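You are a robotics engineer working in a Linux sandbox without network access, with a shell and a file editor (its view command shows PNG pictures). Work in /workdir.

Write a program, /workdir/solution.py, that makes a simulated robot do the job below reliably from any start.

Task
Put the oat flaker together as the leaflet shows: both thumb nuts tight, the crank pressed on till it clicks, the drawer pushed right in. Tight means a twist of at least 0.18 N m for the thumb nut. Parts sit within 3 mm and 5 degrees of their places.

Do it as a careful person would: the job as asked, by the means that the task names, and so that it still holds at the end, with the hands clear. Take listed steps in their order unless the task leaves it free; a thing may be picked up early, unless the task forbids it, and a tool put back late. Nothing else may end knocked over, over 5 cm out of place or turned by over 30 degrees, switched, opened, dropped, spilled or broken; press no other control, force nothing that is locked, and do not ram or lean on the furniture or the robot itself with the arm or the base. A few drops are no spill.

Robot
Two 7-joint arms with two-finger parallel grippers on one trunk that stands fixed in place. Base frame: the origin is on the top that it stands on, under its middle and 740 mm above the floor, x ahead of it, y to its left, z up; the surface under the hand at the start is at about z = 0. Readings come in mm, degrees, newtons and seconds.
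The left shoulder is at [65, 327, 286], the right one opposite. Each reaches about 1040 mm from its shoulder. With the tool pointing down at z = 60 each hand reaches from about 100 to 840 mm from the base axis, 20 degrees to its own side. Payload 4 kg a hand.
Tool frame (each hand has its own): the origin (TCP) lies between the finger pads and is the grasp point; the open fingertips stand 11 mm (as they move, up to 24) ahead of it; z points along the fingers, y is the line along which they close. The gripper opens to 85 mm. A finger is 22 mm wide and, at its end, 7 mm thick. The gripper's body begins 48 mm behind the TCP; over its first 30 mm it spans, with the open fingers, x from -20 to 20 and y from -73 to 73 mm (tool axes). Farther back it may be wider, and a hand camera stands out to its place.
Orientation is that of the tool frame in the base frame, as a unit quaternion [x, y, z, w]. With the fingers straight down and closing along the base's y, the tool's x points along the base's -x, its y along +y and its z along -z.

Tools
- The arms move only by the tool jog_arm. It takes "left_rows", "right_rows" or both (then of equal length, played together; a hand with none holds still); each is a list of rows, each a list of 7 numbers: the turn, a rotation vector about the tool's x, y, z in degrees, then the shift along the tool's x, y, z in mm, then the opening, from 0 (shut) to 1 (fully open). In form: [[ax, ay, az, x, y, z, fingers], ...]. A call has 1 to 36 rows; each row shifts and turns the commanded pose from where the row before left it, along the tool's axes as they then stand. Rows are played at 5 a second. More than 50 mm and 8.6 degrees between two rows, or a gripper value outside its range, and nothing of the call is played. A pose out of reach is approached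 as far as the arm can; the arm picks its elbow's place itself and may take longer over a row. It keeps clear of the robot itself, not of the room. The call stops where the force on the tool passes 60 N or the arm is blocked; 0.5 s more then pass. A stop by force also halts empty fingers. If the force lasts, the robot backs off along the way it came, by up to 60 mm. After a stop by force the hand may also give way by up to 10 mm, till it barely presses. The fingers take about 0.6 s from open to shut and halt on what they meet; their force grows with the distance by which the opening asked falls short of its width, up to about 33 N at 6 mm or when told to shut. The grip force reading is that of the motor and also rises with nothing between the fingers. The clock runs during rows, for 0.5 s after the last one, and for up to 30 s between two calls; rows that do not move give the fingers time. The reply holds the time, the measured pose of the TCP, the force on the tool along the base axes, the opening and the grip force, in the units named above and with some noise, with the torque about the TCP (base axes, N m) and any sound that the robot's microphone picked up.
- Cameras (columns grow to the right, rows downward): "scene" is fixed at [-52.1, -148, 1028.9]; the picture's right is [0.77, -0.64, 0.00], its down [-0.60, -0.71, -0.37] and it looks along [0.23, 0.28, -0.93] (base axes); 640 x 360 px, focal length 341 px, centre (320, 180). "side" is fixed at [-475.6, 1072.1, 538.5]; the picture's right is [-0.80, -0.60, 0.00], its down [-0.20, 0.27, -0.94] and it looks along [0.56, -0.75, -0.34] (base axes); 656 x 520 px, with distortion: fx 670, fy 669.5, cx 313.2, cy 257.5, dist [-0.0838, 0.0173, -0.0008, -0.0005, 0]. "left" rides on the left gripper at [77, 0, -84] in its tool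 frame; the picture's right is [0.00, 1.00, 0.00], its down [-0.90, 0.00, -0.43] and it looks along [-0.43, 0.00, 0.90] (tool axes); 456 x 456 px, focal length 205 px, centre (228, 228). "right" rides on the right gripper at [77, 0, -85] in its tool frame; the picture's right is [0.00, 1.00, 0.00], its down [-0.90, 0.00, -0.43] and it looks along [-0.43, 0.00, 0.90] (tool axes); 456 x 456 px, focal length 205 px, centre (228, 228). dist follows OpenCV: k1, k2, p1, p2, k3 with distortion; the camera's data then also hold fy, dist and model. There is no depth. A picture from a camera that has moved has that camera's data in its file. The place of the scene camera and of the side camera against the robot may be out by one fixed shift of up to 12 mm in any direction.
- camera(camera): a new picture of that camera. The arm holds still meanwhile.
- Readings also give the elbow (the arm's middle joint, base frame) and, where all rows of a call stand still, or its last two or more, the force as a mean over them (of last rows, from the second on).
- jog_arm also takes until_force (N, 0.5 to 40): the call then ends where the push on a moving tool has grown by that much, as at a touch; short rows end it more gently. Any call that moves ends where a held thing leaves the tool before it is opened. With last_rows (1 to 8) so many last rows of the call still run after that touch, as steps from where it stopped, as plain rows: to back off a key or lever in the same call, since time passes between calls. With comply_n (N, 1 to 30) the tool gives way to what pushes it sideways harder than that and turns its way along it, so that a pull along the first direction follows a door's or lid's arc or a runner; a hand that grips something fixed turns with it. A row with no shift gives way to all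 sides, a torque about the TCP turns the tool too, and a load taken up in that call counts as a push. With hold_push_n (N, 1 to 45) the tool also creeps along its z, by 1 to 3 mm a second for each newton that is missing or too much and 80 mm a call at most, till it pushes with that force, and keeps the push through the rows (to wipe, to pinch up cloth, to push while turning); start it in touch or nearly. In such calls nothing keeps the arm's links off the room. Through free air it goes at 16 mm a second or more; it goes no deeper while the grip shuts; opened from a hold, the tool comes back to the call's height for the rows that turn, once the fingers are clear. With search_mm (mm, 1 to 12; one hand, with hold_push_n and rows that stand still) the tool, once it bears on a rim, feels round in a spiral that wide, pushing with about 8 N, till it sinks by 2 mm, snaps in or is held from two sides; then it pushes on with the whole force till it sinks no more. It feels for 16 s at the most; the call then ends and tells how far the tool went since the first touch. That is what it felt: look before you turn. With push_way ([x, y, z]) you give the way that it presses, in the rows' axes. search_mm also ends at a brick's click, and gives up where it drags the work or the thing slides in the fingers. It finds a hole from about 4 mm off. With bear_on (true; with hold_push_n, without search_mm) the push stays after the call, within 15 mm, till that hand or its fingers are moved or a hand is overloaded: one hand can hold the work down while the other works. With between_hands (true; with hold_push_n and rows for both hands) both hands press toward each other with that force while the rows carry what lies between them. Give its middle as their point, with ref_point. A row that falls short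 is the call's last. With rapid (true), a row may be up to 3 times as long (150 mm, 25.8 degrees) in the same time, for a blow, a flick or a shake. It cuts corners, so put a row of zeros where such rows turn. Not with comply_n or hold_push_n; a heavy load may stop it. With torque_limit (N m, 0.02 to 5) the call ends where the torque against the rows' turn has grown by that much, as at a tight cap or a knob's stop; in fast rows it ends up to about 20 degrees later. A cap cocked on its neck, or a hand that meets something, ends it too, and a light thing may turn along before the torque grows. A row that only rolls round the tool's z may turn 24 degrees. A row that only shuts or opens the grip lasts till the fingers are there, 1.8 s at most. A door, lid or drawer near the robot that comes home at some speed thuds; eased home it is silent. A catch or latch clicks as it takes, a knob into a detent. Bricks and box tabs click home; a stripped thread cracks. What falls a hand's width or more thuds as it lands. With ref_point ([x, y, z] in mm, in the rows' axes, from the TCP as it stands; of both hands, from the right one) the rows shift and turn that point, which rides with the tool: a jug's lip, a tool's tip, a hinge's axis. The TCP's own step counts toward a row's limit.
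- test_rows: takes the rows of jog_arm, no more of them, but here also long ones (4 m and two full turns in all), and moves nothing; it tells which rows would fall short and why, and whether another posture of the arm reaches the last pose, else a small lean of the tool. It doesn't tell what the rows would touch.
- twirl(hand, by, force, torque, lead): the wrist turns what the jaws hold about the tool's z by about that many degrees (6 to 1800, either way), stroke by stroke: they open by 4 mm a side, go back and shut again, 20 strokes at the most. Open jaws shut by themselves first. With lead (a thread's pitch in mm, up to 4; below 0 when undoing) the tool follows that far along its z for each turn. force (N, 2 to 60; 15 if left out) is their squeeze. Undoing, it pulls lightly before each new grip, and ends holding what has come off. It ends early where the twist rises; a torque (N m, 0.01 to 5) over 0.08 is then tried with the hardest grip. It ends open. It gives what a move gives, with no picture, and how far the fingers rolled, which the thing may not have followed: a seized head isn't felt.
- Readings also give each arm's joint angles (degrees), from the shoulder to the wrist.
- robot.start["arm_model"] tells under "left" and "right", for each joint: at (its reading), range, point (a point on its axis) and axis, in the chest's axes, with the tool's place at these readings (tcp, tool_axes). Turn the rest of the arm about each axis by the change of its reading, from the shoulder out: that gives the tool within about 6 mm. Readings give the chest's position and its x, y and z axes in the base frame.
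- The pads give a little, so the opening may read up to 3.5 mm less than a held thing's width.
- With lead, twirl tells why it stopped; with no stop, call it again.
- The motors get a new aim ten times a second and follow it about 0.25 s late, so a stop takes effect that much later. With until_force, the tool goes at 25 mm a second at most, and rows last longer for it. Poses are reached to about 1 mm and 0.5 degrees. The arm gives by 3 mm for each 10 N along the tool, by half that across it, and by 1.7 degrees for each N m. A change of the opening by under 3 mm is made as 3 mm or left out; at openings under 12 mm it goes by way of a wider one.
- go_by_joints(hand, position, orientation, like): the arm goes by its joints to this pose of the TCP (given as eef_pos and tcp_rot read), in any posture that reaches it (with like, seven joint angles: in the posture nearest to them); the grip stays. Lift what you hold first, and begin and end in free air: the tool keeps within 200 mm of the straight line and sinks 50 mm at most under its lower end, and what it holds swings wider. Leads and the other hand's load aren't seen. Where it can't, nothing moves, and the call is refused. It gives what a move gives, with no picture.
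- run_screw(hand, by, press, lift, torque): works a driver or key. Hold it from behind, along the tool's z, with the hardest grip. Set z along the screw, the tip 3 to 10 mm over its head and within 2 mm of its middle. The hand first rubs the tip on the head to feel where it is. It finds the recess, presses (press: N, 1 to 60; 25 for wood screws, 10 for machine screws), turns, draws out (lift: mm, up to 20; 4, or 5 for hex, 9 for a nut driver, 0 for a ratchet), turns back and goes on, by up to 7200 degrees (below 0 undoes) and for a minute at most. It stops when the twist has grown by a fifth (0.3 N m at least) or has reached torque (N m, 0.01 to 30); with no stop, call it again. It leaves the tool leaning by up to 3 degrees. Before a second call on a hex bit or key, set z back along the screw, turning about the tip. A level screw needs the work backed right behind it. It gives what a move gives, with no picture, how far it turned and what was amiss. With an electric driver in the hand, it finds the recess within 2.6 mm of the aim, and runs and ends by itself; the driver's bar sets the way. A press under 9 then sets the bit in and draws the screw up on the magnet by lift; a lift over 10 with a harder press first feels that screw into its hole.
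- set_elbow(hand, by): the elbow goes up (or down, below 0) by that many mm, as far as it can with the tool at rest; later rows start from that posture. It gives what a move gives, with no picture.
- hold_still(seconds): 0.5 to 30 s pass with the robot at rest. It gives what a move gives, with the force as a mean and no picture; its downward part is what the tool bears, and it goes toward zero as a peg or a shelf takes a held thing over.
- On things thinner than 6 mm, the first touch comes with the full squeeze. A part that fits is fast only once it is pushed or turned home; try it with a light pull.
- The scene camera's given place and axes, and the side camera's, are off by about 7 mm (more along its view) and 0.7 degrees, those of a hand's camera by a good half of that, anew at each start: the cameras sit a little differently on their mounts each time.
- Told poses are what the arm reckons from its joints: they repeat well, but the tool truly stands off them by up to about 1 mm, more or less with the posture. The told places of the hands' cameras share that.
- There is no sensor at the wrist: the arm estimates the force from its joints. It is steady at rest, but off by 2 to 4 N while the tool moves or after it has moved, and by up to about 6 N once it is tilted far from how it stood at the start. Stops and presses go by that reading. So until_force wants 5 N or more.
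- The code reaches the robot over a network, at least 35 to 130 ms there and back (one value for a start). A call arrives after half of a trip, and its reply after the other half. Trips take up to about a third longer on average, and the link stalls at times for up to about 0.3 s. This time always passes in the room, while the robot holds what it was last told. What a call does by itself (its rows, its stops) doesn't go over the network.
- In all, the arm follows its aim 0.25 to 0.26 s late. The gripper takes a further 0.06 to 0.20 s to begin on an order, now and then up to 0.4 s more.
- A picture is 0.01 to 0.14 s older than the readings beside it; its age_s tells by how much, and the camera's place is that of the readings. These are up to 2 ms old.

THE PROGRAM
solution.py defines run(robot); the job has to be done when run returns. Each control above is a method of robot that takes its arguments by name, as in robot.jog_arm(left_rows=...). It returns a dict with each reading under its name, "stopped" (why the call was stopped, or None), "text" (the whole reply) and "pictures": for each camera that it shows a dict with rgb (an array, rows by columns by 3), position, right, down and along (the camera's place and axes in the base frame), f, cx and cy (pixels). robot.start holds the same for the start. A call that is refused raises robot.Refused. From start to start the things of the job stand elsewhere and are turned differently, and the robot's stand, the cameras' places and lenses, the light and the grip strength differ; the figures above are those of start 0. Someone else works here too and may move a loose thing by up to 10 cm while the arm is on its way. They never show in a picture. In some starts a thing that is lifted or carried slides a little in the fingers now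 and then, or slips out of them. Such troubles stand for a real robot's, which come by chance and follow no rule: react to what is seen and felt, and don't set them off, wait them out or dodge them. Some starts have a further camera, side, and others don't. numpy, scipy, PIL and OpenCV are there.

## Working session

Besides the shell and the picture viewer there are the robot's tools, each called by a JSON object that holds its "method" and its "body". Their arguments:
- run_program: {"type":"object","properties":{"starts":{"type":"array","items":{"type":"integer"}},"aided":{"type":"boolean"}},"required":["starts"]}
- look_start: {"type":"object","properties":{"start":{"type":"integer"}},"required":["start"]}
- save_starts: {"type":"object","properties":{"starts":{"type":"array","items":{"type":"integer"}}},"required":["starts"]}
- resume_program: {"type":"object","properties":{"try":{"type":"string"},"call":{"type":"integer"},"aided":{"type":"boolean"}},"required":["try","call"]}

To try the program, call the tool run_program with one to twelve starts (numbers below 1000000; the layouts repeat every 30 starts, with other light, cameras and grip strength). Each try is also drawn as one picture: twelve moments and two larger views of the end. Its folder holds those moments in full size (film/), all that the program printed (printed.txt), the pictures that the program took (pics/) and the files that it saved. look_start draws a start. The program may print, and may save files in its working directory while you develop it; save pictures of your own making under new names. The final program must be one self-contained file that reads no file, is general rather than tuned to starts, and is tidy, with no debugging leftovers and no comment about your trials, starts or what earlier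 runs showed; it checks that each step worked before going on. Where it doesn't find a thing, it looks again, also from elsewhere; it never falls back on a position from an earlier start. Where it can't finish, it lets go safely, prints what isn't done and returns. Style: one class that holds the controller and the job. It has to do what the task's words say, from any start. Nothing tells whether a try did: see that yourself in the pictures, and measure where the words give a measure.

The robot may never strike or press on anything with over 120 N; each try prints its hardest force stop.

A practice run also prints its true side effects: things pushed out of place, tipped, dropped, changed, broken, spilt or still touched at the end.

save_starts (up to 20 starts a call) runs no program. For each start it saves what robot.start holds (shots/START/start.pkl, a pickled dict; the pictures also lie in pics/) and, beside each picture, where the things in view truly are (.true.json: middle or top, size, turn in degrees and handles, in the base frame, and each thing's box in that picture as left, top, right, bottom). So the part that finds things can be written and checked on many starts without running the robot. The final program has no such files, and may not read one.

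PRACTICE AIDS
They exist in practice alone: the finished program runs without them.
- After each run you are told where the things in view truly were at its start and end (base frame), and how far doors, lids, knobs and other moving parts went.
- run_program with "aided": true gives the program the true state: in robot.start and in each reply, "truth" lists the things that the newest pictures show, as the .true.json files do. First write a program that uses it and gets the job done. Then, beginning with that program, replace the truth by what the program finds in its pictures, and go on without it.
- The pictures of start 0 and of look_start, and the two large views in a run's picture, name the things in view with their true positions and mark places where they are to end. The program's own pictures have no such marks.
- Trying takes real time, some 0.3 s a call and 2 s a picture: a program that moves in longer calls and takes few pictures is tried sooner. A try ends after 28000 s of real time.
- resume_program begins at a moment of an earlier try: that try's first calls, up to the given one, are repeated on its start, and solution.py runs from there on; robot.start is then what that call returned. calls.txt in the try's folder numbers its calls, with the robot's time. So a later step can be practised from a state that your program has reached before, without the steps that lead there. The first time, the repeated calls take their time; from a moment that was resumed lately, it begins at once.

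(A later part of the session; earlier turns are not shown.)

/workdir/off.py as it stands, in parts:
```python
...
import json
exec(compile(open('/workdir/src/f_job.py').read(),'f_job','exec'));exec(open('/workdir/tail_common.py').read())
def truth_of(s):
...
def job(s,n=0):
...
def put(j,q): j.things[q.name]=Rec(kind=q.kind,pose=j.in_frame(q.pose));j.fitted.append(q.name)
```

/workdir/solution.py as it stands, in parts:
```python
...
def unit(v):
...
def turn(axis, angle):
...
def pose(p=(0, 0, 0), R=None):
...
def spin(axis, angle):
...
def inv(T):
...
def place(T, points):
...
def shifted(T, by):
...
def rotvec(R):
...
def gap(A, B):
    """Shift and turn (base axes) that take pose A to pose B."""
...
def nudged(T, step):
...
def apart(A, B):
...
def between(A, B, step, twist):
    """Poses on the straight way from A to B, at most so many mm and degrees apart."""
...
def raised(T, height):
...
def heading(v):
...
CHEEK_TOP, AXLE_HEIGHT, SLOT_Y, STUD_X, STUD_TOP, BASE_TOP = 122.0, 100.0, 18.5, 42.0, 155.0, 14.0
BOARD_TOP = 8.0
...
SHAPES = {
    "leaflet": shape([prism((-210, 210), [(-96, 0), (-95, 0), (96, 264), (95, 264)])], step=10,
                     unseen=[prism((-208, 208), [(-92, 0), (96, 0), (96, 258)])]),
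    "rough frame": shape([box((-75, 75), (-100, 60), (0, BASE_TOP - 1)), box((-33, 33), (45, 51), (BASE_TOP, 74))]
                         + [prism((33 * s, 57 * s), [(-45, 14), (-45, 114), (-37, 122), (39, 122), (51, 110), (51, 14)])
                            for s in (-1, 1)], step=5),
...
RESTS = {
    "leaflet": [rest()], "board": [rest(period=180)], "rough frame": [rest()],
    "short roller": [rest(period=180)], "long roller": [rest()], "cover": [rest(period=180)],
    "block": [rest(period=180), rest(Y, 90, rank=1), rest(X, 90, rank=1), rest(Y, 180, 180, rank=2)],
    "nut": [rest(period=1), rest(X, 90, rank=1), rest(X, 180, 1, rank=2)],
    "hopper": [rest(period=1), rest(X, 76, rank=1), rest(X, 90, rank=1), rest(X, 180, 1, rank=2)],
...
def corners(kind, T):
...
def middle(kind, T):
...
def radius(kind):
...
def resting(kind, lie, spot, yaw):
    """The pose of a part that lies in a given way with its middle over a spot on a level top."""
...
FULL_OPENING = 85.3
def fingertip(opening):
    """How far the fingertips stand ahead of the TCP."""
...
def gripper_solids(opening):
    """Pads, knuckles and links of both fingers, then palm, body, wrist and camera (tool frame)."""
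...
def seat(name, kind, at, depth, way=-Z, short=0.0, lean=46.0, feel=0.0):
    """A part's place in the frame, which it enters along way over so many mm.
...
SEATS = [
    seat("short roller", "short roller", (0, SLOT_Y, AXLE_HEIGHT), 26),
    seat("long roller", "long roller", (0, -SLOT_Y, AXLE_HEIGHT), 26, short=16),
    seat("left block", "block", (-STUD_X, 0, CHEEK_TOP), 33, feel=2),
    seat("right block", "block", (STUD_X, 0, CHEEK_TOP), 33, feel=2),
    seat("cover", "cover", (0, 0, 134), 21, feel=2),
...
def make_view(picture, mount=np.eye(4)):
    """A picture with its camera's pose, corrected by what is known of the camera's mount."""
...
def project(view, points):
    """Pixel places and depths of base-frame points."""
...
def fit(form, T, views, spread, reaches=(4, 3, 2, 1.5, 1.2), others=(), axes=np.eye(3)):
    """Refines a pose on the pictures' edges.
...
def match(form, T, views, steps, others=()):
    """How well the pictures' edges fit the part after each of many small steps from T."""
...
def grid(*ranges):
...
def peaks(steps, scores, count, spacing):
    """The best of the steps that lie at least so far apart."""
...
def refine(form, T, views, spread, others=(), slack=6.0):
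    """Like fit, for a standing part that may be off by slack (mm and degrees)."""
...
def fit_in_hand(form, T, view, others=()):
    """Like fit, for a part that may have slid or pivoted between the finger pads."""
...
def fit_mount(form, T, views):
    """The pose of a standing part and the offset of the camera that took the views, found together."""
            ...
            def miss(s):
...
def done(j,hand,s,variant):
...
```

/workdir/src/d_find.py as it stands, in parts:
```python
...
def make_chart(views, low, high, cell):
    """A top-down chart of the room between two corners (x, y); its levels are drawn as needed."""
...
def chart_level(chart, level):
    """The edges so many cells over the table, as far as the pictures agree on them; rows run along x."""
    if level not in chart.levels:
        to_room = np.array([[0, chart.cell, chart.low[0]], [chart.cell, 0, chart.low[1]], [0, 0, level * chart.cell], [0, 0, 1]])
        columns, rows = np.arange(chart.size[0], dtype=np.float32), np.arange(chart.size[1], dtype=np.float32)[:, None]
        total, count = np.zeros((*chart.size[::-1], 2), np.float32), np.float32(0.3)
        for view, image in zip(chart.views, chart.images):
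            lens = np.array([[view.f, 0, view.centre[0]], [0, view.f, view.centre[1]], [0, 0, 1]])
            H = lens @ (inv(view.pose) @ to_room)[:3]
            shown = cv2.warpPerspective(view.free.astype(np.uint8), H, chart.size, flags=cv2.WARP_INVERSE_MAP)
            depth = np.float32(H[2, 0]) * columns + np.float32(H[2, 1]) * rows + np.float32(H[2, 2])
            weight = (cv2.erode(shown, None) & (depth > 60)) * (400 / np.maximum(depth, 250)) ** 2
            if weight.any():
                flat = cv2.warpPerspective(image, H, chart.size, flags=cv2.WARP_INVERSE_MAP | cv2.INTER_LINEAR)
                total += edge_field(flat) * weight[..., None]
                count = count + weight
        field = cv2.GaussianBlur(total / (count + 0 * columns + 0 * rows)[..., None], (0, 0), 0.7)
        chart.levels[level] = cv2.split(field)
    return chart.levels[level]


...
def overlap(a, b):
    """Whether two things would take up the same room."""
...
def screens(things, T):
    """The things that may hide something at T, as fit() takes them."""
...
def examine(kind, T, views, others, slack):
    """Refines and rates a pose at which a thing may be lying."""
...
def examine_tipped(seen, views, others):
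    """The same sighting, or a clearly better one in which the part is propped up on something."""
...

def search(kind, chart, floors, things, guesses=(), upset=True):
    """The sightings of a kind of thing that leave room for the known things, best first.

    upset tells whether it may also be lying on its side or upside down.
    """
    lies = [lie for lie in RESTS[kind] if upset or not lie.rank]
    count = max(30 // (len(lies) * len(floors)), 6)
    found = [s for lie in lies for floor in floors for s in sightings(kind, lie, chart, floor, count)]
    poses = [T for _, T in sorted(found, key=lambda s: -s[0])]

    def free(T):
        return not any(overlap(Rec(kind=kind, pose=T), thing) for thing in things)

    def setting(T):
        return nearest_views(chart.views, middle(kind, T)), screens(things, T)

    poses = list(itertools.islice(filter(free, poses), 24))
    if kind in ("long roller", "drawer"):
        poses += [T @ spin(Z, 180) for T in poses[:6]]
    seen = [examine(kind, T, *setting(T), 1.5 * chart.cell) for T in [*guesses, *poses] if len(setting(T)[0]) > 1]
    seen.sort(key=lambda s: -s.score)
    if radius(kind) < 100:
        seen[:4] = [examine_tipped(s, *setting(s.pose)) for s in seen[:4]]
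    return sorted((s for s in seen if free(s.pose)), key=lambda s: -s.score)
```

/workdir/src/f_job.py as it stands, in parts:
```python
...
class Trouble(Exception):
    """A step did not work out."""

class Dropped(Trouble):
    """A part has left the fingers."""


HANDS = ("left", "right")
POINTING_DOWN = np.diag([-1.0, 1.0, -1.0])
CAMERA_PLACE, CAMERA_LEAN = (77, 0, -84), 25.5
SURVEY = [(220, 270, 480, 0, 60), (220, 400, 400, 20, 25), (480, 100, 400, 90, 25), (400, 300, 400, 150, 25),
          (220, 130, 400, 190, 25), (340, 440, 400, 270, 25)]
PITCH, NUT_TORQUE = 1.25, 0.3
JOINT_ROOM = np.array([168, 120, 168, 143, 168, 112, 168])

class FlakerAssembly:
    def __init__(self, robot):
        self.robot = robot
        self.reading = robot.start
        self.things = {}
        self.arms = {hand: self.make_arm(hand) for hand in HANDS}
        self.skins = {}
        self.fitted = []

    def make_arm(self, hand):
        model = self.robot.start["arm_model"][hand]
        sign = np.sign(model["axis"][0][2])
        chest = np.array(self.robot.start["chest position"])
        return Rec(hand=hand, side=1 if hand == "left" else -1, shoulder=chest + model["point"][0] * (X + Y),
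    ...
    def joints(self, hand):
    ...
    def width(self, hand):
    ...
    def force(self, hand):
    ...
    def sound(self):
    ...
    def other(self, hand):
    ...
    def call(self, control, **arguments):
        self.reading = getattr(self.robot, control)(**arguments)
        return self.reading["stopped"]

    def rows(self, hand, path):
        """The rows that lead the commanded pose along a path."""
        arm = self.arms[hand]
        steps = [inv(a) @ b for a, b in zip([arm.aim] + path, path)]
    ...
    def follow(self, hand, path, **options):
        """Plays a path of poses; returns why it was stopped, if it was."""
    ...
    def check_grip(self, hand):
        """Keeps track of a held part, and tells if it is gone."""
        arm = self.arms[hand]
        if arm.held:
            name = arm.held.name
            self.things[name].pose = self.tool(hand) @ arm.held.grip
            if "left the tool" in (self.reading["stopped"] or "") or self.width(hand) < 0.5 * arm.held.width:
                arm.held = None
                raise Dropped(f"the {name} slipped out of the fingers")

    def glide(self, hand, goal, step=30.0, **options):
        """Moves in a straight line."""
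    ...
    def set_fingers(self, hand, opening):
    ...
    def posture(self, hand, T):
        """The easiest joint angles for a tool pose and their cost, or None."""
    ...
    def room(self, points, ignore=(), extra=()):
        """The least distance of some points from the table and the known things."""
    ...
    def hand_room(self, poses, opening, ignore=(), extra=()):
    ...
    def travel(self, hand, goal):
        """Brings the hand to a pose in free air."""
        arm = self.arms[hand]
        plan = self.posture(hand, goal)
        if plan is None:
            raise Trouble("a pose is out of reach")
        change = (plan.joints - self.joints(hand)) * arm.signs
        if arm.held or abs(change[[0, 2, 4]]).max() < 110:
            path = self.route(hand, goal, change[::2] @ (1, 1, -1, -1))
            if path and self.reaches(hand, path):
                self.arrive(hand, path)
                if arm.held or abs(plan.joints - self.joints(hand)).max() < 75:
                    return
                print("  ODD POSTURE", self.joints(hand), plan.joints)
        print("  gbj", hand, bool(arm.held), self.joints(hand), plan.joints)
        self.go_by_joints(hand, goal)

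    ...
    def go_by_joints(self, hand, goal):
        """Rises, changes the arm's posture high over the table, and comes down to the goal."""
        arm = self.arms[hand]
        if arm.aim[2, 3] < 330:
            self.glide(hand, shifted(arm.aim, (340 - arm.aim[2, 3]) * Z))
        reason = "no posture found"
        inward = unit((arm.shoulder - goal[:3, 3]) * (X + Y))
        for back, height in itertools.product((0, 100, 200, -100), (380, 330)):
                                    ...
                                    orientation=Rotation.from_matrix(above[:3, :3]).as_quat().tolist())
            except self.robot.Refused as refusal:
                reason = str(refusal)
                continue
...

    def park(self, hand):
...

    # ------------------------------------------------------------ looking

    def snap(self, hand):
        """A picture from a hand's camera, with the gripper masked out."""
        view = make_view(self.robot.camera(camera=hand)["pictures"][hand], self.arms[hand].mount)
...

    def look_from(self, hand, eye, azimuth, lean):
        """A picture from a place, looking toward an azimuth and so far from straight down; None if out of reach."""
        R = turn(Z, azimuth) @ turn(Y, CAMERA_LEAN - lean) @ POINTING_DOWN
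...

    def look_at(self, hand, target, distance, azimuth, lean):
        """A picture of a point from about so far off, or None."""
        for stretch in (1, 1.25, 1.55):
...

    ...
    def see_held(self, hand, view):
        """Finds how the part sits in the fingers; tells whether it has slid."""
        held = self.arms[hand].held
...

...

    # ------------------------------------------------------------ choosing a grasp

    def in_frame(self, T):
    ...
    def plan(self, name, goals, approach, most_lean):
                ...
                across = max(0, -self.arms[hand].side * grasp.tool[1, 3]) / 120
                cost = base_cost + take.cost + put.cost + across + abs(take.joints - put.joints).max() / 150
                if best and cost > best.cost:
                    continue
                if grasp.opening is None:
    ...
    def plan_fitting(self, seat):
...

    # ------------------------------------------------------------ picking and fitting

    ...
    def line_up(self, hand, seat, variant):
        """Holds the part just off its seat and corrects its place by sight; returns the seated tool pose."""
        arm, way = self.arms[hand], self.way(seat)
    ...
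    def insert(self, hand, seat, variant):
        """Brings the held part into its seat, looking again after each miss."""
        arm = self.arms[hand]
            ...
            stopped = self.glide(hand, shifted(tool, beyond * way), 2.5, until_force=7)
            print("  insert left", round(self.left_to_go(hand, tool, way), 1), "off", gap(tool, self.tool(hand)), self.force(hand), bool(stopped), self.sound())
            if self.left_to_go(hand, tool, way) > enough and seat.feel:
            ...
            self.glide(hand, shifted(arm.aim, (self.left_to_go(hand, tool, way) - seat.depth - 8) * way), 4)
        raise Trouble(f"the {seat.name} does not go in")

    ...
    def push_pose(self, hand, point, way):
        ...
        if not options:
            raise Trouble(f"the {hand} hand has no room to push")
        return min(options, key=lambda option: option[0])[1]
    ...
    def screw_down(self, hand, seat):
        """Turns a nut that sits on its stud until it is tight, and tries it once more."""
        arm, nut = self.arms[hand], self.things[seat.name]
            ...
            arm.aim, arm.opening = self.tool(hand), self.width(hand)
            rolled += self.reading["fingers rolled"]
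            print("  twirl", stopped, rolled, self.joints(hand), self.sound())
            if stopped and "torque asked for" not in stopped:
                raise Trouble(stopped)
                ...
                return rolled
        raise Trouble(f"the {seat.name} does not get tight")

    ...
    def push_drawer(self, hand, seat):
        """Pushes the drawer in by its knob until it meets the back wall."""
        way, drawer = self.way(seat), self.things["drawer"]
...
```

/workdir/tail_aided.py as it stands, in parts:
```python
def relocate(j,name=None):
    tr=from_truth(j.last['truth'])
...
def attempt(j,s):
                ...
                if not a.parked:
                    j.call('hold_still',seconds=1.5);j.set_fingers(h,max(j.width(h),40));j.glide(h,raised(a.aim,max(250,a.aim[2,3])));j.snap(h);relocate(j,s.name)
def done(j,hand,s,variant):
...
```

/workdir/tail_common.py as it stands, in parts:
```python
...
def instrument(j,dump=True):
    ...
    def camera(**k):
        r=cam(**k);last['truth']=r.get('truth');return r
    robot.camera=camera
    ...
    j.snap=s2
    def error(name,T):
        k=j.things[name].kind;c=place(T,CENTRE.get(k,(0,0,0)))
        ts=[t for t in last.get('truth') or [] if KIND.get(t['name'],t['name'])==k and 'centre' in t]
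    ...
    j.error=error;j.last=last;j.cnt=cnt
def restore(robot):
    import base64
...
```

```bash
cd /workdir && cp -r src tmp/src_bak1 && python - <<'E'
p='src/d_find.py';s=open(p).read()
s=s.replace('''def search(kind, chart, floors, things, guesses=(), upset=True):
    """The sightings of a kind of thing that leave room for the known things, best first.

    upset tells whether it may also be lying on its side or upside down.
    """
    lies = [lie for lie in RESTS[kind] if upset or not lie.rank]
    count = max(30 // (len(lies) * len(floors)), 6)
    found = [s for lie in lies for''','''def search(kind, chart, floors, things, guesses=()):
    """The sightings of a kind of thing that leave room for the known things, best first."""
    count = max(30 // (len(RESTS[kind]) * len(floors)), 6)
    found = [s for lie in RESTS[kind] for''')
open(p,'w').write(s.rstrip()+'\n\n\n')

p='src/f_job.py';s=open(p).read()
head=s[:s.index("    # ------------------------------------------------------------ looking")]
plan=s[s.index("    # ------------------------------------------------------------ choosing a grasp"):s.index("    # ------------------------------------------------------------ picking and fitting")]
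head=head.replace('''class Dropped(Trouble):
    """A part has left the fingers."""


''','').replace("raise Dropped(","raise Trouble(")
head=head.replace('''PITCH, NUT_TORQUE = 1.25, 0.3
''','''REACH_LOW, REACH_HIGH = (-60, -600), (740, 660)
BOARDS = ("one board", "other board")
KINDS = {seat.name: seat.kind for seat in SEATS} | dict.fromkeys(BOARDS, "board")
SEARCH_ORDER = (*BOARDS, "drawer", "hopper", "cover", "long roller", "short roller", "crank",
                "left block", "right block", "left nut", "right nut")
FLOORS = {"board": (0,), "cover": (0, 8, 18), "short roller": (0, 9), "long roller": (0, 9)}
FRAME_FLOORS = (BASE_TOP, 82, 106, 118, 122, 134, 140)
PITCH, NUT_TORQUE = 1.25, 0.3
TOLERANCE = 2.5
''')
head=head.replace('''        self.fitted = []
''','''        self.fitted = []
        self.usual_scores = {}
        self.failed_grasps = []
        self.setbacks = 0
        self.hand = "left"
''')
head=head.replace('''        self.reading = getattr(self.robot, control)(**arguments)
        return''','''        try:
            self.reading = getattr(self.robot, control)(**arguments)
        except self.robot.Refused as refusal:
            raise Trouble(str(refusal)) from refusal
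        if self.sound(): print("  SOUND", self.sound())  # DEV
        return''')
head=head.replace("            except self.robot.Refused as refusal:\n                reason","            except Trouble as refusal:\n                reason")
head=head.replace('''                print("  ODD POSTURE", self.joints(hand), plan.joints)
        print("  gbj", hand, bool(arm.held), self.joints(hand), plan.joints)
''','''        if arm.held: print("  gbj held", hand, self.joints(hand), plan.joints)  # DEV
''')
head+='''    def use(self, hand):
        """Makes a hand the working one and gets the other out of its way."""
        self.hand = hand
        self.park(self.other(hand))
        return self.arms[hand]

    def open_wide(self, hand):
        if self.arms[hand].opening < FULL_OPENING and not self.arms[hand].held:
            self.set_fingers(hand, FULL_OPENING)

'''
open('src/f_job.py','w').write(head)
plan=plan.replace('''+ abs(take.joints - put.joints).max() / 150
''','''+ abs(take.joints - put.joints).max() / 150
                cost += sum(3.0 for h, T in self.failed_grasps if h == hand and max(apart(T, grasp.tool)) < 12)
''')
plan+='''    def free_spots(self, name):
        """Bare places on the table, between the known things, where a part can be set down."""
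        def distance(points, spot):
            return -cv2.pointPolygonTest(cv2.convexHull(points[:, :2].astype(np.float32)), tuple(spot[:2]), True)

        outlines = [corners(t.kind, t.pose) for t in self.others(name)]
        table = np.vstack([c[c[:, 2] < 10] for c in outlines] + [arm.shoulder for arm in self.arms.values()])
        size = radius(KINDS[name])
        spots, scores = grid(range(200, 520, 20), range(-460, 461, 20), [0]), []
        for spot in spots:
            spare = min(distance(c, spot) - min(c[:, 2].max(), 120) / 4 for c in outlines) - size
            usable = spare > 10 and distance(table, spot) < -size / 2
            scores.append(min(spare, 70) / 30 - np.linalg.norm(spot - (340, 0, 0)) / 100 if usable else -np.inf)
        return peaks(spots, np.array(scores), 3, 90)

    def plan_detour(self, seat):
        """The best way to set a part down so that it can be taken again more handily, or None."""
        thing = self.things[seat.name]
        lies = RESTS[thing.kind]
        now = max(lies, key=lambda lie: lie.pose[2, :3] @ thing.pose[2, :3])
        lie = next(lie for lie in lies if lie.rank == max(now.rank - 1, 0))
        start, goals = thing.pose, []
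        for spot, yaw in itertools.product(self.free_spots(seat.name), range(0, 360, 30)):
            thing.pose = resting(thing.kind, lie, spot, yaw)
            if yaw < lie.period or lie.period > 1:
                onward = Rec(cost=0) if lie.rank else self.plan_fitting(seat)
            if onward:
                goals.append((thing.pose, onward.cost))
        thing.pose = start
        return self.plan(seat.name, goals, [d * Z for d in (0, 15, 50)], 61)

'''
open('src/h_plan.py','w').write(plan)
E
cat > src/g_look.py <<'E'
    # ------------------------------------------------------------ looking

    def snap(self, hand):
        """A picture from a hand's camera, with the gripper masked out."""
        view = make_view(self.robot.camera(camera=hand)["pictures"][hand], self.arms[hand].mount)
        view.hand, view.tool = hand, self.tool(hand)
        for solid in gripper_solids(self.width(hand))[:7]:
            hull = cv2.convexHull(project(view, place(view.tool, solid))[0].round().astype(np.int32))
            mask = cv2.fillConvexPoly(np.zeros(view.free.shape, np.uint8), hull, 1)
            view.free &= cv2.dilate(mask, np.ones((5, 5), np.uint8)) == 0
        return view

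    def look_from(self, hand, eye, azimuth, lean):
        """A picture from a place, looking toward an azimuth and so far from straight down; None if out of reach."""
        R = turn(Z, azimuth) @ turn(Y, CAMERA_LEAN - lean) @ POINTING_DOWN
        T = pose(np.subtract(eye, R @ CAMERA_PLACE), R)
        if not self.posture(hand, T) or self.hand_room([T], FULL_OPENING) < 20:
            return None
        self.use(hand)
        try:
            self.travel(hand, T)
        except Trouble as trouble:
            print("  LOOK FAILED", trouble)  # DEV
            return None
        self.open_wide(hand)
        return self.snap(hand)

    def look_at(self, hand, target, distance, azimuth, lean):
        """A picture of a point from about so far off, or None."""
        for stretch in (1, 1.25, 1.55):
            eye = target + stretch * distance * turn(Z, azimuth) @ turn(Y, -lean) @ Z
            view = self.look_from(hand, eye, azimuth, lean + 8)
            if view:
                return view
        return None

    def survey(self, round_number=0):
        """Pictures of the whole table from high over everything; each round looks from other places."""
        views = []
        for hand, (x, y, z, azimuth, lean) in itertools.product(HANDS[::-1], SURVEY):
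            side = self.arms[hand].side
            eye = (x + 45 * round_number, side * (y - 40 * round_number), z)
            views.append(self.look_from(hand, eye, side * (azimuth + 15 * round_number), lean))
        return [view for view in views if view]

    def look_around(self, point, distance=260):
        """Pictures of a place from several sides, taken by the nearer hand if it can."""
        views = []
        for hand in HANDS[::1 if point[1] > 0 else -1]:
            side = self.arms[hand].side
            facing = (side * heading(-self.arms[hand].aim[:3, 0]) + 30) % 360 - 30
            for azimuth in (15, 100, 185, 275)[::1 if facing < 145 else -1]:
                view = self.look_at(hand, point, distance, side * azimuth, 22)
                views += [view] if view else []
            if len(views) >= 3:
                break
        return views

    # ------------------------------------------------------------ knowing where things are

    def others(self, *names):
        return [thing for name, thing in self.things.items() if name not in names]

    def neighbours(self, name):
        return screens(self.others(name), self.things[name].pose)

    def find_large_things(self, views):
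        self.things = {}
        fine, coarse = (make_chart(views, REACH_LOW, REACH_HIGH, cell) for cell in (4, 8))
        for name, kind, chart in [(board, "board", fine) for board in BOARDS] + [("frame", "rough frame", fine),
                                                                                 ("leaflet", "leaflet", coarse)]:
            found = search(kind, chart, [0], self.others())
            if found and found[0].score > 0.3:
                self.things[name] = Rec(kind=KINDS.get(name, name), pose=found[0].pose, score=found[0].score)

    def calibrate(self, hand):
        """Finds how the hand's camera truly sits by looking at the frame from all round; returns the pictures."""
        arm, frame = self.arms[hand], self.things["frame"]
        top = place(frame.pose, (0, 0, 110))
        views = [self.look_at(hand, top, 195, arm.side * azimuth, lean)
                 for azimuth, lean in ((270, 30), (200, 8), (140, 36), (110, 20), (80, 5), (20, 22))]
        views = [view for view in views if view]
        if len(views) < 3:
            raise Trouble("the frame is out of reach")
        T, mount, score = fit_mount(SHAPES["frame"], frame.pose, views)
        print(hand, "camera", gap(np.eye(4), mount), "frame", T[:3, 3], round(score, 2), len(views))  # DEV
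        if score < 0.42:
            raise Trouble("the frame is not where it seemed to be")
        frame.pose, arm.mount = T, mount
        return views

    def get_bearings(self, round_number):
        """Finds the frame, the mounts of the hand cameras, and then everything else."""
        views = self.survey(round_number)
        self.find_large_things(views)
        if "frame" not in self.things:
            raise Trouble("the frame is nowhere to be seen")
        boards = sorted((self.things[name].pose[:3, 3] for name in BOARDS if name in self.things), key=lambda p: -p[1])
        for hand, board in itertools.zip_longest(HANDS, boards):
            views += self.calibrate(hand)
            if board is not None:
                views += self.look_around(board + 20 * Z)
        for view in views:
            view.pose = view.told @ self.arms[view.hand].mount
        self.take_stock(views)

    def take_stock(self, views, centre=None, wanted=None, bar=0.75):
        """Finds the boards and loose parts afresh: those round a centre, or else all of them.

        A thing counts as found if it is seen at least so well (bar) as it was at first.  One that is
        not keeps its last known place, unless it is the wanted one; that may also lie on the frame.
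        """
        def affected(name):
            return centre is None or name not in self.things or np.linalg.norm((self.things[name].pose[:3, 3] - centre)[:2]) < 170

        low, high = (REACH_LOW, REACH_HIGH) if centre is None else (centre[:2] - 290, centre[:2] + 290)
        fine, coarse = (make_chart(views, low, high, cell) for cell in (2.5, 4))
        names = [name for name in SEARCH_ORDER if name not in self.fitted and affected(name)]
        before = {name: self.things.pop(name) for name in names if name in self.things}
        for name in names:
            kind = KINDS[name]
            known = self.others() if kind == "board" else self.others(*BOARDS)
            floors, guesses = FLOORS.get(kind, (0, BOARD_TOP)), [t.pose for t in before.values() if t.kind == kind]
            if wanted and name == wanted.name and centre is not None:
                floors += FRAME_FLOORS if np.linalg.norm(place(inv(self.things["frame"].pose), centre)[:2]) < 150 else ()
            found = search(kind, coarse if kind == "board" else fine, floors, known, guesses)[:1]
            print("  stock", name, found and round(found[0].score, 2), found and self.error(kind, found[0].pose))  # DEV
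            found = [seen for seen in found if seen.score > bar * self.usual_scores.get(kind, 0.55)]
            found += [t for n, t in before.items() if t.kind == kind and not (wanted and n == wanted.name)
                      and not any(overlap(t, other) for other in known)]
            if found:
                self.things[name] = found[0]
                self.usual_scores.setdefault(kind, min(found[0].score, 0.7))
        for name in set(BOARDS) & set(self.things):
            if any(overlap(self.things[name], thing) for thing in self.others(*BOARDS, "leaflet")):
                print("  BOARD DROPPED")  # DEV
                del self.things[name]

    def seek(self, seat):
        """Looks for a part where it was last, on its seat, and then all over the table."""
        name, views = seat.name, []
        if name in self.things:
            centre = self.things[name].pose[:3, 3] * (1, 1, 0) + 20 * Z
            over_frame = np.linalg.norm(place(inv(self.things["frame"].pose), centre)[:2]) < 110
            views = self.look_around(centre + 70 * over_frame * Z)
            if over_frame and self.see_frame(views) and self.see_on_seat(seat, views) is not None:
                return
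            self.take_stock(views, centre, seat)
        if name not in self.things:
            self.take_stock(views + self.survey(self.setbacks % 3), wanted=seat, bar=0.55)
            centre = self.things.get(name, self.things["frame"]).pose[:3, 3]
            self.take_stock(self.look_around(centre + 30 * Z), centre, seat, 0.75 - 0.02 * self.setbacks)
        if name not in self.things:
            raise Trouble(f"the {name} is nowhere to be seen")

    def move_frame(self, T):
        shift = T @ inv(self.things["frame"].pose)
        for name in ["frame"] + self.fitted:
            self.things[name].pose = shift @ self.things[name].pose

    def see_frame(self, views):
        """Corrects the place of the frame and the fitted parts; tells whether it is about where it was."""
        seen = refine(SHAPES["frame"], self.things["frame"].pose, views, (1.5, 1.5, 0.7, 0.2, 0.2, 1),
                      self.neighbours("frame"), 4.5)
        print("  frame", gap(self.things["frame"].pose, seen.pose), round(seen.score, 2), seen.count)  # DEV
        if seen.score > 0.42:
            self.move_frame(seen.pose)
        return seen.score > 0.42

    def find_frame_again(self, hand):
        """Looks for a frame that has been moved, without turning the hand."""
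        centre, high, views = self.things["frame"].pose[:2, 3], raised(self.arms[hand].aim, 300), []
        for x, y in ((0, 0), (60, 0), (-30, 60), (-30, -60)):
            if self.posture(hand, shifted(high, (x, y, 0))):
                self.travel(hand, shifted(high, (x, y, 0)))
                views.append(self.snap(hand))
        for seen in search("rough frame", make_chart(views, centre - 180, centre + 180, 4), [0], [], [self.things["frame"].pose])[:4]:
            last = self.things["frame"].pose
            self.move_frame(seen.pose)
            if self.see_frame(views):
                return
            self.move_frame(last)
        raise Trouble("the frame is nowhere to be seen")

    def see_held(self, hand, view):
        """Finds how the part sits in the fingers; tells whether it has slid."""
        held = self.arms[hand].held
        thing = self.things[held.name]
        seen = fit_in_hand(SHAPES[thing.kind], view.tool @ held.grip, view, self.neighbours(held.name))
        grip = inv(view.tool) @ seen.pose
        print("  held", gap(held.grip, grip), round(seen.score, 2), seen.count, self.error(thing.kind, seen.pose))  # DEV
        shift, twist = apart(held.grip, grip)
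        held.grip, thing.pose = grip, seen.pose
        return shift > 1.2 or twist > 2

    def see_lying(self, name, views):
        """Corrects the place of a loose part from close by."""
        thing, others = self.things[name], self.neighbours(name)
        seen = examine_tipped(examine(thing.kind, thing.pose, views, others, 6), views, others)
        print("  lying", name, gap(thing.pose, seen.pose), round(seen.score, 2), "of", round(thing.score, 2), self.error(thing.kind, seen.pose))  # DEV
        if seen.score < max(0.72 - 0.08 * self.setbacks, 0.5) * min(thing.score, 0.75):
            raise Trouble(f"the {name} is not where it was")
        thing.pose = seen.pose

    def see_on_seat(self, seat, views):
        """How far a part that has entered its seat is from being home; None if it is not seen there."""
        form, way = SHAPES[seat.kind], self.way(seat)
        others = screens(self.others(seat.name), self.in_frame(seat.pose))
        swings = range(-165, 181, 15) if seat.kind == "crank" else [0]
        moves = grid(np.arange(-2, seat.depth - 2), [-5, 0, 5] if seat.kind == "crank" else [0])
        steps = np.c_[-moves[:, :1] * way, moves[:, 1:] * way]
        starts = []
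        for home in (self.in_frame(seat.pose @ spin(X, swing)) for swing in swings):
            scores = match(form, home, views, steps, others)
            starts += [(scores.max(), nudged(home, step)) for step in peaks(steps, scores, 3, 3)]
        starts = [T for _, T in sorted(starts, key=lambda start: -start[0])[:6]]
        starts += [shifted(self.in_frame(seat.pose), -short * way) for short in {0, seat.short}]
        fits = [fit(form, T, views, (1.5, 1.5, 1, 0.7, 0.7, 1.5), (3, 2, 1.5, 1.2, 1), others) for T in starts]
        seen = max(fits, key=lambda f: f.score)
        offset = (self.in_frame(seat.pose) - seen.pose)[:3, 3]
        print("  seat", seat.name, offset @ self.things["frame"].pose[:3, :3], round(seen.score, 2), seen.count, self.error(seat.kind, seen.pose))  # DEV
        if seen.score < 0.4 or np.linalg.norm(np.cross(offset, way)) > (6 if seat.kind == "drawer" else 3.5):
            return None
        self.things[seat.name] = Rec(kind=seat.kind, pose=seen.pose, score=seen.score)
        if seat.name not in self.fitted:
            self.fitted.append(seat.name)
        return float(offset @ way)

    def inspect(self, seat, expected=0.0):
        """How far a part is from being home; looks from all round unless one look shows what is expected."""
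        short = None
        if seat.way[2]:
            self.open_wide(self.hand)
            views = [self.snap(self.hand)]
            short = self.see_on_seat(seat, views) if self.see_frame(views) else None
        if short is None or abs(short - expected) > TOLERANCE:
            views = self.look_around(middle(seat.kind, self.in_frame(seat.pose)) - (expected + 40 * seat.way[1]) * self.way(seat), 200)
            if not self.see_frame(views):
                self.find_frame_again(self.hand)
                raise Trouble("the frame has been moved")
            short = self.see_on_seat(seat, views)
        if short is None:
            self.fitted.remove(seat.name)
            raise Trouble(f"the {seat.name} is not on its seat")
        return short

E
cat > src/i_work.py <<'E'
    # ------------------------------------------------------------ picking and placing

    def pick(self, name, option):
        hand, grasp = option.hand, option.grasp
        arm, thing = self.use(hand), self.things[name]
        self.failed_grasps.append((hand, grasp.tool))
        self.open_wide(hand)
        rise = 35 + np.ptp(corners(thing.kind, thing.pose)[:, 2]) / 2
        self.travel(hand, shifted(grasp.tool, (rise + 40) * Z))
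        views = [self.snap(hand)]
        self.feel_to(hand, shifted(grasp.tool, rise * Z))
        views.append(self.snap(hand))
        planned = thing.pose
        self.see_lying(name, views)
        if thing.kind in ("nut", "hopper"):
            thing.pose = thing.pose @ spin(Z, rotvec((inv(thing.pose) @ planned)[:3, :3])[2])
        tool = thing.pose @ grasp.relative
        arm.opening = grasp.opening
        self.follow(hand, between(arm.aim, shifted(tool, rise * Z), 5, 3) + [shifted(tool, rise * Z)] * 2)
        self.feel_to(hand, tool)
        self.set_fingers(hand, 0)
        print("picked", name, hand, "lean", grasp.lean, "width", self.width(hand), self.joints(hand))  # DEV
        if abs(self.width(hand) + 1 - grasp.width) > 3.5:
            self.set_fingers(hand, grasp.opening)
            raise Trouble(f"the fingers missed the {name}")
        self.failed_grasps.pop()
        arm.held = Rec(name=name, grip=inv(self.tool(hand)) @ thing.pose, width=self.width(hand), lay=thing.pose)
        arm.held.grip[1, 3] = inv(grasp.relative)[1, 3]
        points = place(thing.pose, SHAPES[thing.kind].points)
        lift = next((h for h in range(16, 64, 6) if self.room(points + h * Z, (name,)) > 4), 64)
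        self.glide(hand, shifted(arm.aim, lift * Z), 6)

    def feel_to(self, hand, goal, step=5.0):
        """Moves slowly along a way that ought to be free."""
        stopped = self.glide(hand, goal, step, until_force=10)
        if stopped and apart(self.tool(hand), goal)[0] > 3:
            raise Trouble(f"the {hand} hand met something")

    def release(self, hand, spare=7):
        arm = self.arms[hand]
        width, arm.held = arm.held.width, None
        self.set_fingers(hand, width + spare)
        self.glide(hand, shifted(arm.aim, 45 * Z), 10)

    def set_down(self, hand, goal):
        """Lays the held part on the table."""
        arm = self.arms[hand]
        self.travel(hand, shifted(goal @ inv(arm.held.grip), 25 * Z))
        self.see_held(hand, self.snap(hand))
        tool = goal @ inv(arm.held.grip)
        self.feel_to(hand, shifted(tool, 12 * Z))
        self.glide(hand, shifted(tool, -2 * Z), 2, until_force=6)
        self.release(hand, 12)

    def put_away(self, hand):
        """Lays the held part down on a bare place, the same way up as it lay before."""
        held = self.arms[hand].held
        lie, options = Rec(pose=pose(R=held.lay[:3, :3])), [(20.0, held.lay)]
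        for spot, yaw in itertools.product(self.free_spots(held.name), range(0, 360, 30)):
            goal = resting(KINDS[held.name], lie, spot, yaw)
            tool = goal @ inv(held.grip)
            plan = self.posture(hand, tool)
            if plan and self.hand_room([tool], held.width + 12, (held.name,)) > -2:
                options.append((plan.cost + abs(plan.joints - self.joints(hand)).max() / 40, goal))
        self.set_down(hand, min(options, key=lambda option: option[0])[1])

    def line_up(self, hand, seat, variant):
        """Holds the part just off its seat and corrects its place by sight; returns the seated tool pose."""
        arm = self.arms[hand]

        def hover(distance, rise=0):
            return shifted(self.in_frame(variant) @ inv(arm.held.grip), rise * Z - (seat.depth + distance) * self.way(seat))

        rise = 15 * seat.way[1]
        if apart(arm.aim, hover(15))[0] > 12 or apart(arm.aim, hover(15))[1] > 8:
            self.travel(hand, hover(15, rise))
        for look in range(5):
            view = self.snap(hand)
            slid = self.see_held(hand, view)
            if not self.see_frame([view]):
                self.find_frame_again(hand)
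                self.travel(hand, hover(15, rise))
                continue
            self.feel_to(hand, hover(6))
            if look and not slid:
                break
        return hover(-seat.depth)

    def left_to_go(self, hand, tool, way):
        return (tool - self.tool(hand))[:3, 3] @ way

    def insert(self, hand, seat, variant):
        """Brings the held part into its seat, looking again after each miss."""
        arm = self.arms[hand]
        for aside in (0, 0, 1.2, -1.2):
            tool = self.line_up(hand, seat, variant)
            way = self.way(seat)
            tool = shifted(tool, aside * unit(np.cross(way, tool[:3, 1] if seat.way[2] or seat.way[0] else Z)))
            beyond = -seat.short if seat.kind in ("long roller", "drawer") else 3
            enough = seat.short + min(3.5, 0.5 * (seat.depth - seat.short))
            self.glide(hand, shifted(tool, -self.left_to_go(hand, tool, way) * way), 3)
            stopped = self.glide(hand, shifted(tool, beyond * way), 2.5, until_force=7)
            print("  insert left", round(self.left_to_go(hand, tool, way), 1), "off", gap(tool, self.tool(hand))[:3], self.force(hand), bool(stopped))  # DEV
            if self.left_to_go(hand, tool, way) > enough and seat.feel:
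                self.follow(hand, [arm.aim] * 3, hold_push_n=7, search_mm=seat.feel, push_way=(way @ arm.aim[:3, :3]).tolist())
                print("  search:", self.reading["stopped"], gap(tool, self.tool(hand)), self.force(hand))  # DEV
            if self.left_to_go(hand, tool, way) < enough:
                return
            self.glide(hand, shifted(arm.aim, (self.left_to_go(hand, tool, way) - seat.depth - 8) * way), 4)
        raise Trouble(f"the {seat.name} does not go in")

    def bring(self, seat):
        """Takes a part to its seat, setting it down to grip it anew where that is needed."""
        for _ in range(4):
            option = self.plan_fitting(seat)
            detour = self.plan_detour(seat) if option is None or option.cost > 6 else None
            print("== plan", seat.name, [o and (o.hand, round(float(o.cost), 1), o.grasp.lean) for o in (option, detour)], self.reading["clock"])  # DEV
            if detour and (option is None or detour.cost + 2 < option.cost):
                self.pick(seat.name, detour)
                self.set_down(detour.hand, detour.goal)
            elif option:
                variant = inv(self.things["frame"].pose) @ option.goal
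                self.pick(seat.name, option)
                self.insert(option.hand, seat, variant)
                self.fitted.append(seat.name)
                return self.release(option.hand)
            else:
                break
        raise Trouble(f"there is no way to take hold of the {seat.name}")

    # ------------------------------------------------------------ driving parts home

    def screw_down(self, seat, short):
        """Turns a nut that sits on its stud until it is tight, and tries it once more."""
        def grip(yaw, above):
            height = seat.pose[2, 3] + above + 4.5 + fingertip(27)
            return pose(np.r_[self.things[seat.name].pose[:2, 3], height], turn(Z, yaw) @ POINTING_DOWN)

        plans = [(self.posture(hand, grip(yaw, 0)), hand, yaw) for hand in HANDS for yaw in range(0, 360, 30)]
        plans = [(plan.cost + (hand != self.hand) + abs(plan.joints[6]) / 200, hand, yaw) for plan, hand, yaw in plans if plan]
        if not plans:
            raise Trouble(f"the {seat.name} is out of reach")
        _, hand, yaw = min(plans)
        arm = self.use(hand)
        self.travel(hand, grip(yaw, 45))
        short = self.inspect(seat, short)
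        rolled, tight = 0.0, False
        for _ in range(12):
            arm.opening = 40
            self.feel_to(hand, grip(heading(-arm.aim[:3, 0]), max(short - PITCH * rolled / 360, 0)))
            stopped = self.call("twirl", hand=hand, by=720, lead=PITCH, torque=NUT_TORQUE)
            arm.aim, arm.opening = self.tool(hand), self.width(hand)
            rolled += self.reading["fingers rolled"]
            print("  twirl", stopped, rolled, self.joints(hand))  # DEV
            if stopped and "torque asked for" not in stopped:
                raise Trouble(stopped)
            if stopped and tight and self.reading["fingers rolled"] < 20:
                return self.feel_to(hand, shifted(arm.aim, 40 * Z))
            tight = bool(stopped)
        raise Trouble(f"the {seat.name} does not get tight")

    def plan_push(self, hand, point, way, run=0.0):
        """The cost and the pose in which the edge of the shut fingertips ends a level push at a point."""
        aside = np.cross(Z, way)
        options = [(np.inf, None)]
        for lean, swing, facing in itertools.product((15, 25, 35, 45, 55, 65), (0, -20, 20, -40, 40), (1, -1)):
            R = turn(way, swing) @ turn(aside, -lean) @ np.c_[facing * way, -facing * aside, -Z]
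            T = pose(point - R @ (11 * facing, 0, fingertip(0)), R)
            plans = [self.posture(hand, shifted(T, by)) for by in (8 * way, -(run + 15) * way, 90 * Z - (run + 15) * way)]
            if all(plans) and self.hand_room([shifted(T, -d * way) for d in (9, 25, run + 15)], 0, ("drawer",) * (run > 0)) > 5:
                options.append((max(plan.cost for plan in plans[:2]) + ((lean - 45) / 25) ** 2 + (swing / 25) ** 2, T))
        return min(options, key=lambda option: option[0])

    def ready_to_push(self, hand, T, back):
        """Brings the shut fingers to a place some way back from where the push ends."""
        if T is None:
            raise Trouble(f"the {hand} hand has no room to push")
        self.set_fingers(hand, 0)
        self.travel(hand, shifted(T, back))

    def move_both(self, goals):
        stopped = self.call("jog_arm", **{hand + "_rows": self.rows(hand, [goal] * 3) for hand, goal in goals.items()})
        for hand, goal in goals.items():
            self.arms[hand].aim = self.tool(hand) if stopped else goal
        return stopped

    def press_crank(self, seat, short):
        """Presses the hub onto the shaft until it clicks, while the left hand backs the frame."""
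        ways = {"left": -self.way(seat), "right": self.way(seat)}
        points = {"left": place(self.things["frame"].pose, (-57, -SLOT_Y, AXLE_HEIGHT)),
                  "right": place(self.things["crank"].pose, (22, 0, 0))}
        touch = {hand: self.plan_push(hand, points[hand], ways[hand])[1] for hand in HANDS}
        for hand in (self.hand, self.other(self.hand)):
            self.ready_to_push(hand, touch[hand], -12 * ways[hand])
        for hand in HANDS:
            self.feel_to(hand, shifted(touch[hand], -3 * ways[hand]))
        idle = {hand: self.force(hand) for hand in HANDS}
        depth, clicked = dict.fromkeys(HANDS, -3.0), False
        while not clicked and depth["right"] < short + 25:
            push = {hand: (idle[hand] - self.force(hand)) @ ways[hand] for hand in HANDS}
            print("  press", np.array([[depth[h], push[h], -self.left_to_go(h, touch[h], ways[h])] for h in HANDS]).ravel())  # DEV
            if max(push.values()) > 52:
                break
            depth["right"] += 1.5
            if self.left_to_go("left", touch["left"], ways["left"]) > 0:
                depth["left"] += 1.5
            if self.move_both({hand: shifted(touch[hand], depth[hand] * ways[hand]) for hand in HANDS}):
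                break
            clicked = bool(self.sound())
        for share in (0.75, 0.5, 0.25, 0):
            self.move_both({hand: shifted(touch[hand], (share * (depth[hand] + 12) - 12) * ways[hand]) for hand in HANDS})
        if not clicked:
            raise Trouble("the crank did not click")

    def push_drawer(self, seat, short):
        """Pushes the drawer in by its knob until it meets the back wall."""
        way, knob = self.way(seat), place(self.in_frame(seat.pose), (0, -67.2, 27.5))
        options = {hand: self.plan_push(hand, knob, way, max(short, 1)) for hand in HANDS}
        hand = min(HANDS, key=lambda hand: options[hand][0] + (hand != self.hand))
        home = options[hand][1]
        arm = self.use(hand)
        self.ready_to_push(hand, home, -(short + 12) * way)
        stopped = self.glide(hand, shifted(home, -5 * way), 4, until_force=12)
        print("  drawer", stopped, self.left_to_go(hand, home, way), self.force(hand))  # DEV
        stopped = self.glide(hand, shifted(home, 3 * way), 1, until_force=6)
        print("  drawer", stopped, self.left_to_go(hand, home, way), self.force(hand))  # DEV
        self.glide(hand, shifted(arm.aim, -15 * way), 5)

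    # ------------------------------------------------------------ the job

    def clear_hands(self):
        """Lays down whatever is held and lifts the empty hands off the work."""
        self.call("hold_still", seconds=1.5)
        for hand, arm in self.arms.items():
            self.check_grip(hand)
            if arm.held:
                self.put_away(hand)
            if not arm.parked and arm.aim[2, 3] < 240:
                self.glide(hand, shifted(arm.aim, 60 * Z), 10, until_force=15)

    def fit_part(self, seat):
        """One go at getting a part home."""
        if seat.name not in self.fitted:
            self.bring(seat)
        drive = {"nut": self.screw_down, "crank": self.press_crank, "drawer": self.push_drawer}.get(seat.kind)
        if drive:
            drive(seat, self.inspect(seat, seat.short))
        if self.inspect(seat) > TOLERANCE:
            if not drive:
                self.fitted.remove(seat.name)
            raise Trouble(f"the {seat.name} is not fully home")

    def complete(self, seat):
        """Gets a part home, taking stock and going at it again after each setback."""
        self.failed_grasps = []
        for self.setbacks in range(8):
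            try:
                if self.setbacks:
                    self.clear_hands()
                if seat.name not in self.fitted and (self.setbacks or seat.name not in self.things):
                    self.seek(seat)
                return self.fit_part(seat)
            except Trouble as trouble:
                print(f"Setback with the {seat.name}: {trouble}")
        raise Trouble(f"the {seat.name} could not be fitted")

    def prepare(self):
        for round_number in range(3):
            try:
                return self.get_bearings(round_number)
            except Trouble as trouble:
                print(f"Looking again: {trouble}")
        raise Trouble("the frame could not be found")

    def withdraw(self):
        """Leaves both hands empty and clear of the work, as far as that can be done."""
        for step in (self.clear_hands, self.clear_hands, lambda: self.park(self.hand), lambda: self.park(self.other(self.hand))):
            try:
                step()
            except Trouble as trouble:
                print(f"While withdrawing: {trouble}")

    def run(self):
        to_do = list(SEATS)
        try:
            self.prepare()
            while to_do:
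                self.complete(to_do[0])
                del to_do[0]
            print("The oat flaker is assembled.")
        except Trouble as trouble:
            print(f"Stopped because {trouble}. Not done: {', '.join(seat.name for seat in to_do)}.")
        self.withdraw()


E
cat > tail_dev.py <<'E'
def run(robot):
    import builtins,time
    j=FlakerAssembly(robot);instrument(j);pr=builtins.print;log=open('log.txt','w');t0=time.time()
    def p(*a,**k):
        s=' '.join(map(str,a));log.write(s+'\n');log.flush()
        if s[0].isupper() or s[:3].strip().isupper() and s[2:6].isupper(): pr(f"[{j.reading['clock']:.0f}s v{j.cnt[0]}]",s[:200])
    builtins.print=p
    try: j.run()
    finally: builtins.print=pr;print('real',round(time.time()-t0),'cpu',round(time.process_time()))
E
cat > tail_final.py <<'E'
def run(robot):
    FlakerAssembly(robot).run()
E
cat > build.sh <<'E'
#!/bin/bash
# ./build.sh final | ./build.sh <tail files>
cd /workdir
if [ "$1" = final ]; then cat src/[a-i]_*.py tail_final.py | grep -v '# DEV$' > solution.py
else cat src/[a-i]_*.py tail_common.py $1 > solution.py; fi
python -m py_compile solution.py
E
python - <<'E'
p='/workdir/tail_common.py';s=open(p).read()
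s=s.replace('''    def error(name,T):
        k=j.things[name].kind;c=''','''    def error(k,T):
        c=''')
s=s.replace("r=cam(**k);last['truth']=r.get('truth');return r","""r=cam(**k);new=r.get('truth') or [];names={t['name'] for t in new if sum(u['name']==t['name'] for u in new)>1 or t['name'] not in('thumb nut','bearing block')}
        last['truth']=new+[t for t in last.get('truth') or [] if t['name'] not in names and t not in new];return r""")
s=s[:s.index("def relocate")]+s[s.index("def restore"):]
open(p,'w').write(s)
p='/workdir/off.py';s=open(p).read()
s=s.replace("exec(compile(open('/workdir/src/f_job.py').read(),'f_job','exec'))","exec(compile(''.join(open(f).read() for f in sorted(glob.glob('/workdir/src/[f-i]_*.py'))),'job','exec'))")
open(p,'w').write(s)
E
./build.sh tail_dev.py && cat > t4.py <<'E'
from off import *
import builtins
for s in map(int,sys.argv[1:]):
    j=job(s);out=[];t0=time.time()
    for q in SEATS:
        if q.name not in j.things: out.append('?');put(j,q);continue
        txt=''
        for k in range(4):
            o=j.plan_fitting(q);d=j.plan_detour(q) if o is None or o.cost>6 else None
            if d and (o is None or d.cost+2<o.cost): txt+=f'[{d.hand[0]}{d.cost:.1f}/{d.grasp.lean}@{d.goal[0,3]:.0f},{d.goal[1,3]:.0f}]';j.things[q.name].pose=d.goal
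            else: break
        if txt or o is None or o.cost>4.5: out.append(q.name+':'+txt+('NONE' if o is None else f'{o.hand[0]}{o.cost:.1f}/{o.grasp.lean}'))
        put(j,q)
    F=j.things['frame'].pose
    for h,p,w,run in(('left',(-57,-18.5,100),X,0),('right',(88,-18.5,100),-X,0),('left',(0,-69.7,41.5),Y,52),('right',(0,-69.7,41.5),Y,52)):
        c,T=j.plan_push(h,place(F,p),F[:3,:3]@w,run);out.append('NO' if T is None else f'{c:.1f}')
    print(s,' '.join(out),f'{time.time()-t0:.0f}s',flush=True)
E
(python t4.py $(seq 0 14) > tmp/o1.txt 2>&1 &  python t4.py $(seq 15 29) > tmp/o2.txt 2>&1; wait); cat tmp/o1.txt tmp/o2.txt
```

```text
Traceback (most recent call last):
  File "/workdir/t4.py", line 9, in <module>
    o=j.plan_fitting(q);d=j.plan_detour(q) if o is None or o.cost>6 else None
      ^^^^^^^^^^^^^^
AttributeError: 'FlakerAssembly' object has no attribute 'plan_fitting'
Traceback (most recent call last):
  File "/workdir/t4.py", line 9, in <module>
    o=j.plan_fitting(q);d=j.plan_detour(q) if o is None or o.cost>6 else None
      ^^^^^^^^^^^^^^
AttributeError: 'FlakerAssembly' object has no attribute 'plan_fitting'Traceback (most recent call last):
  File "<stdin>", line 7, in <module>
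ValueError: substring not found
```

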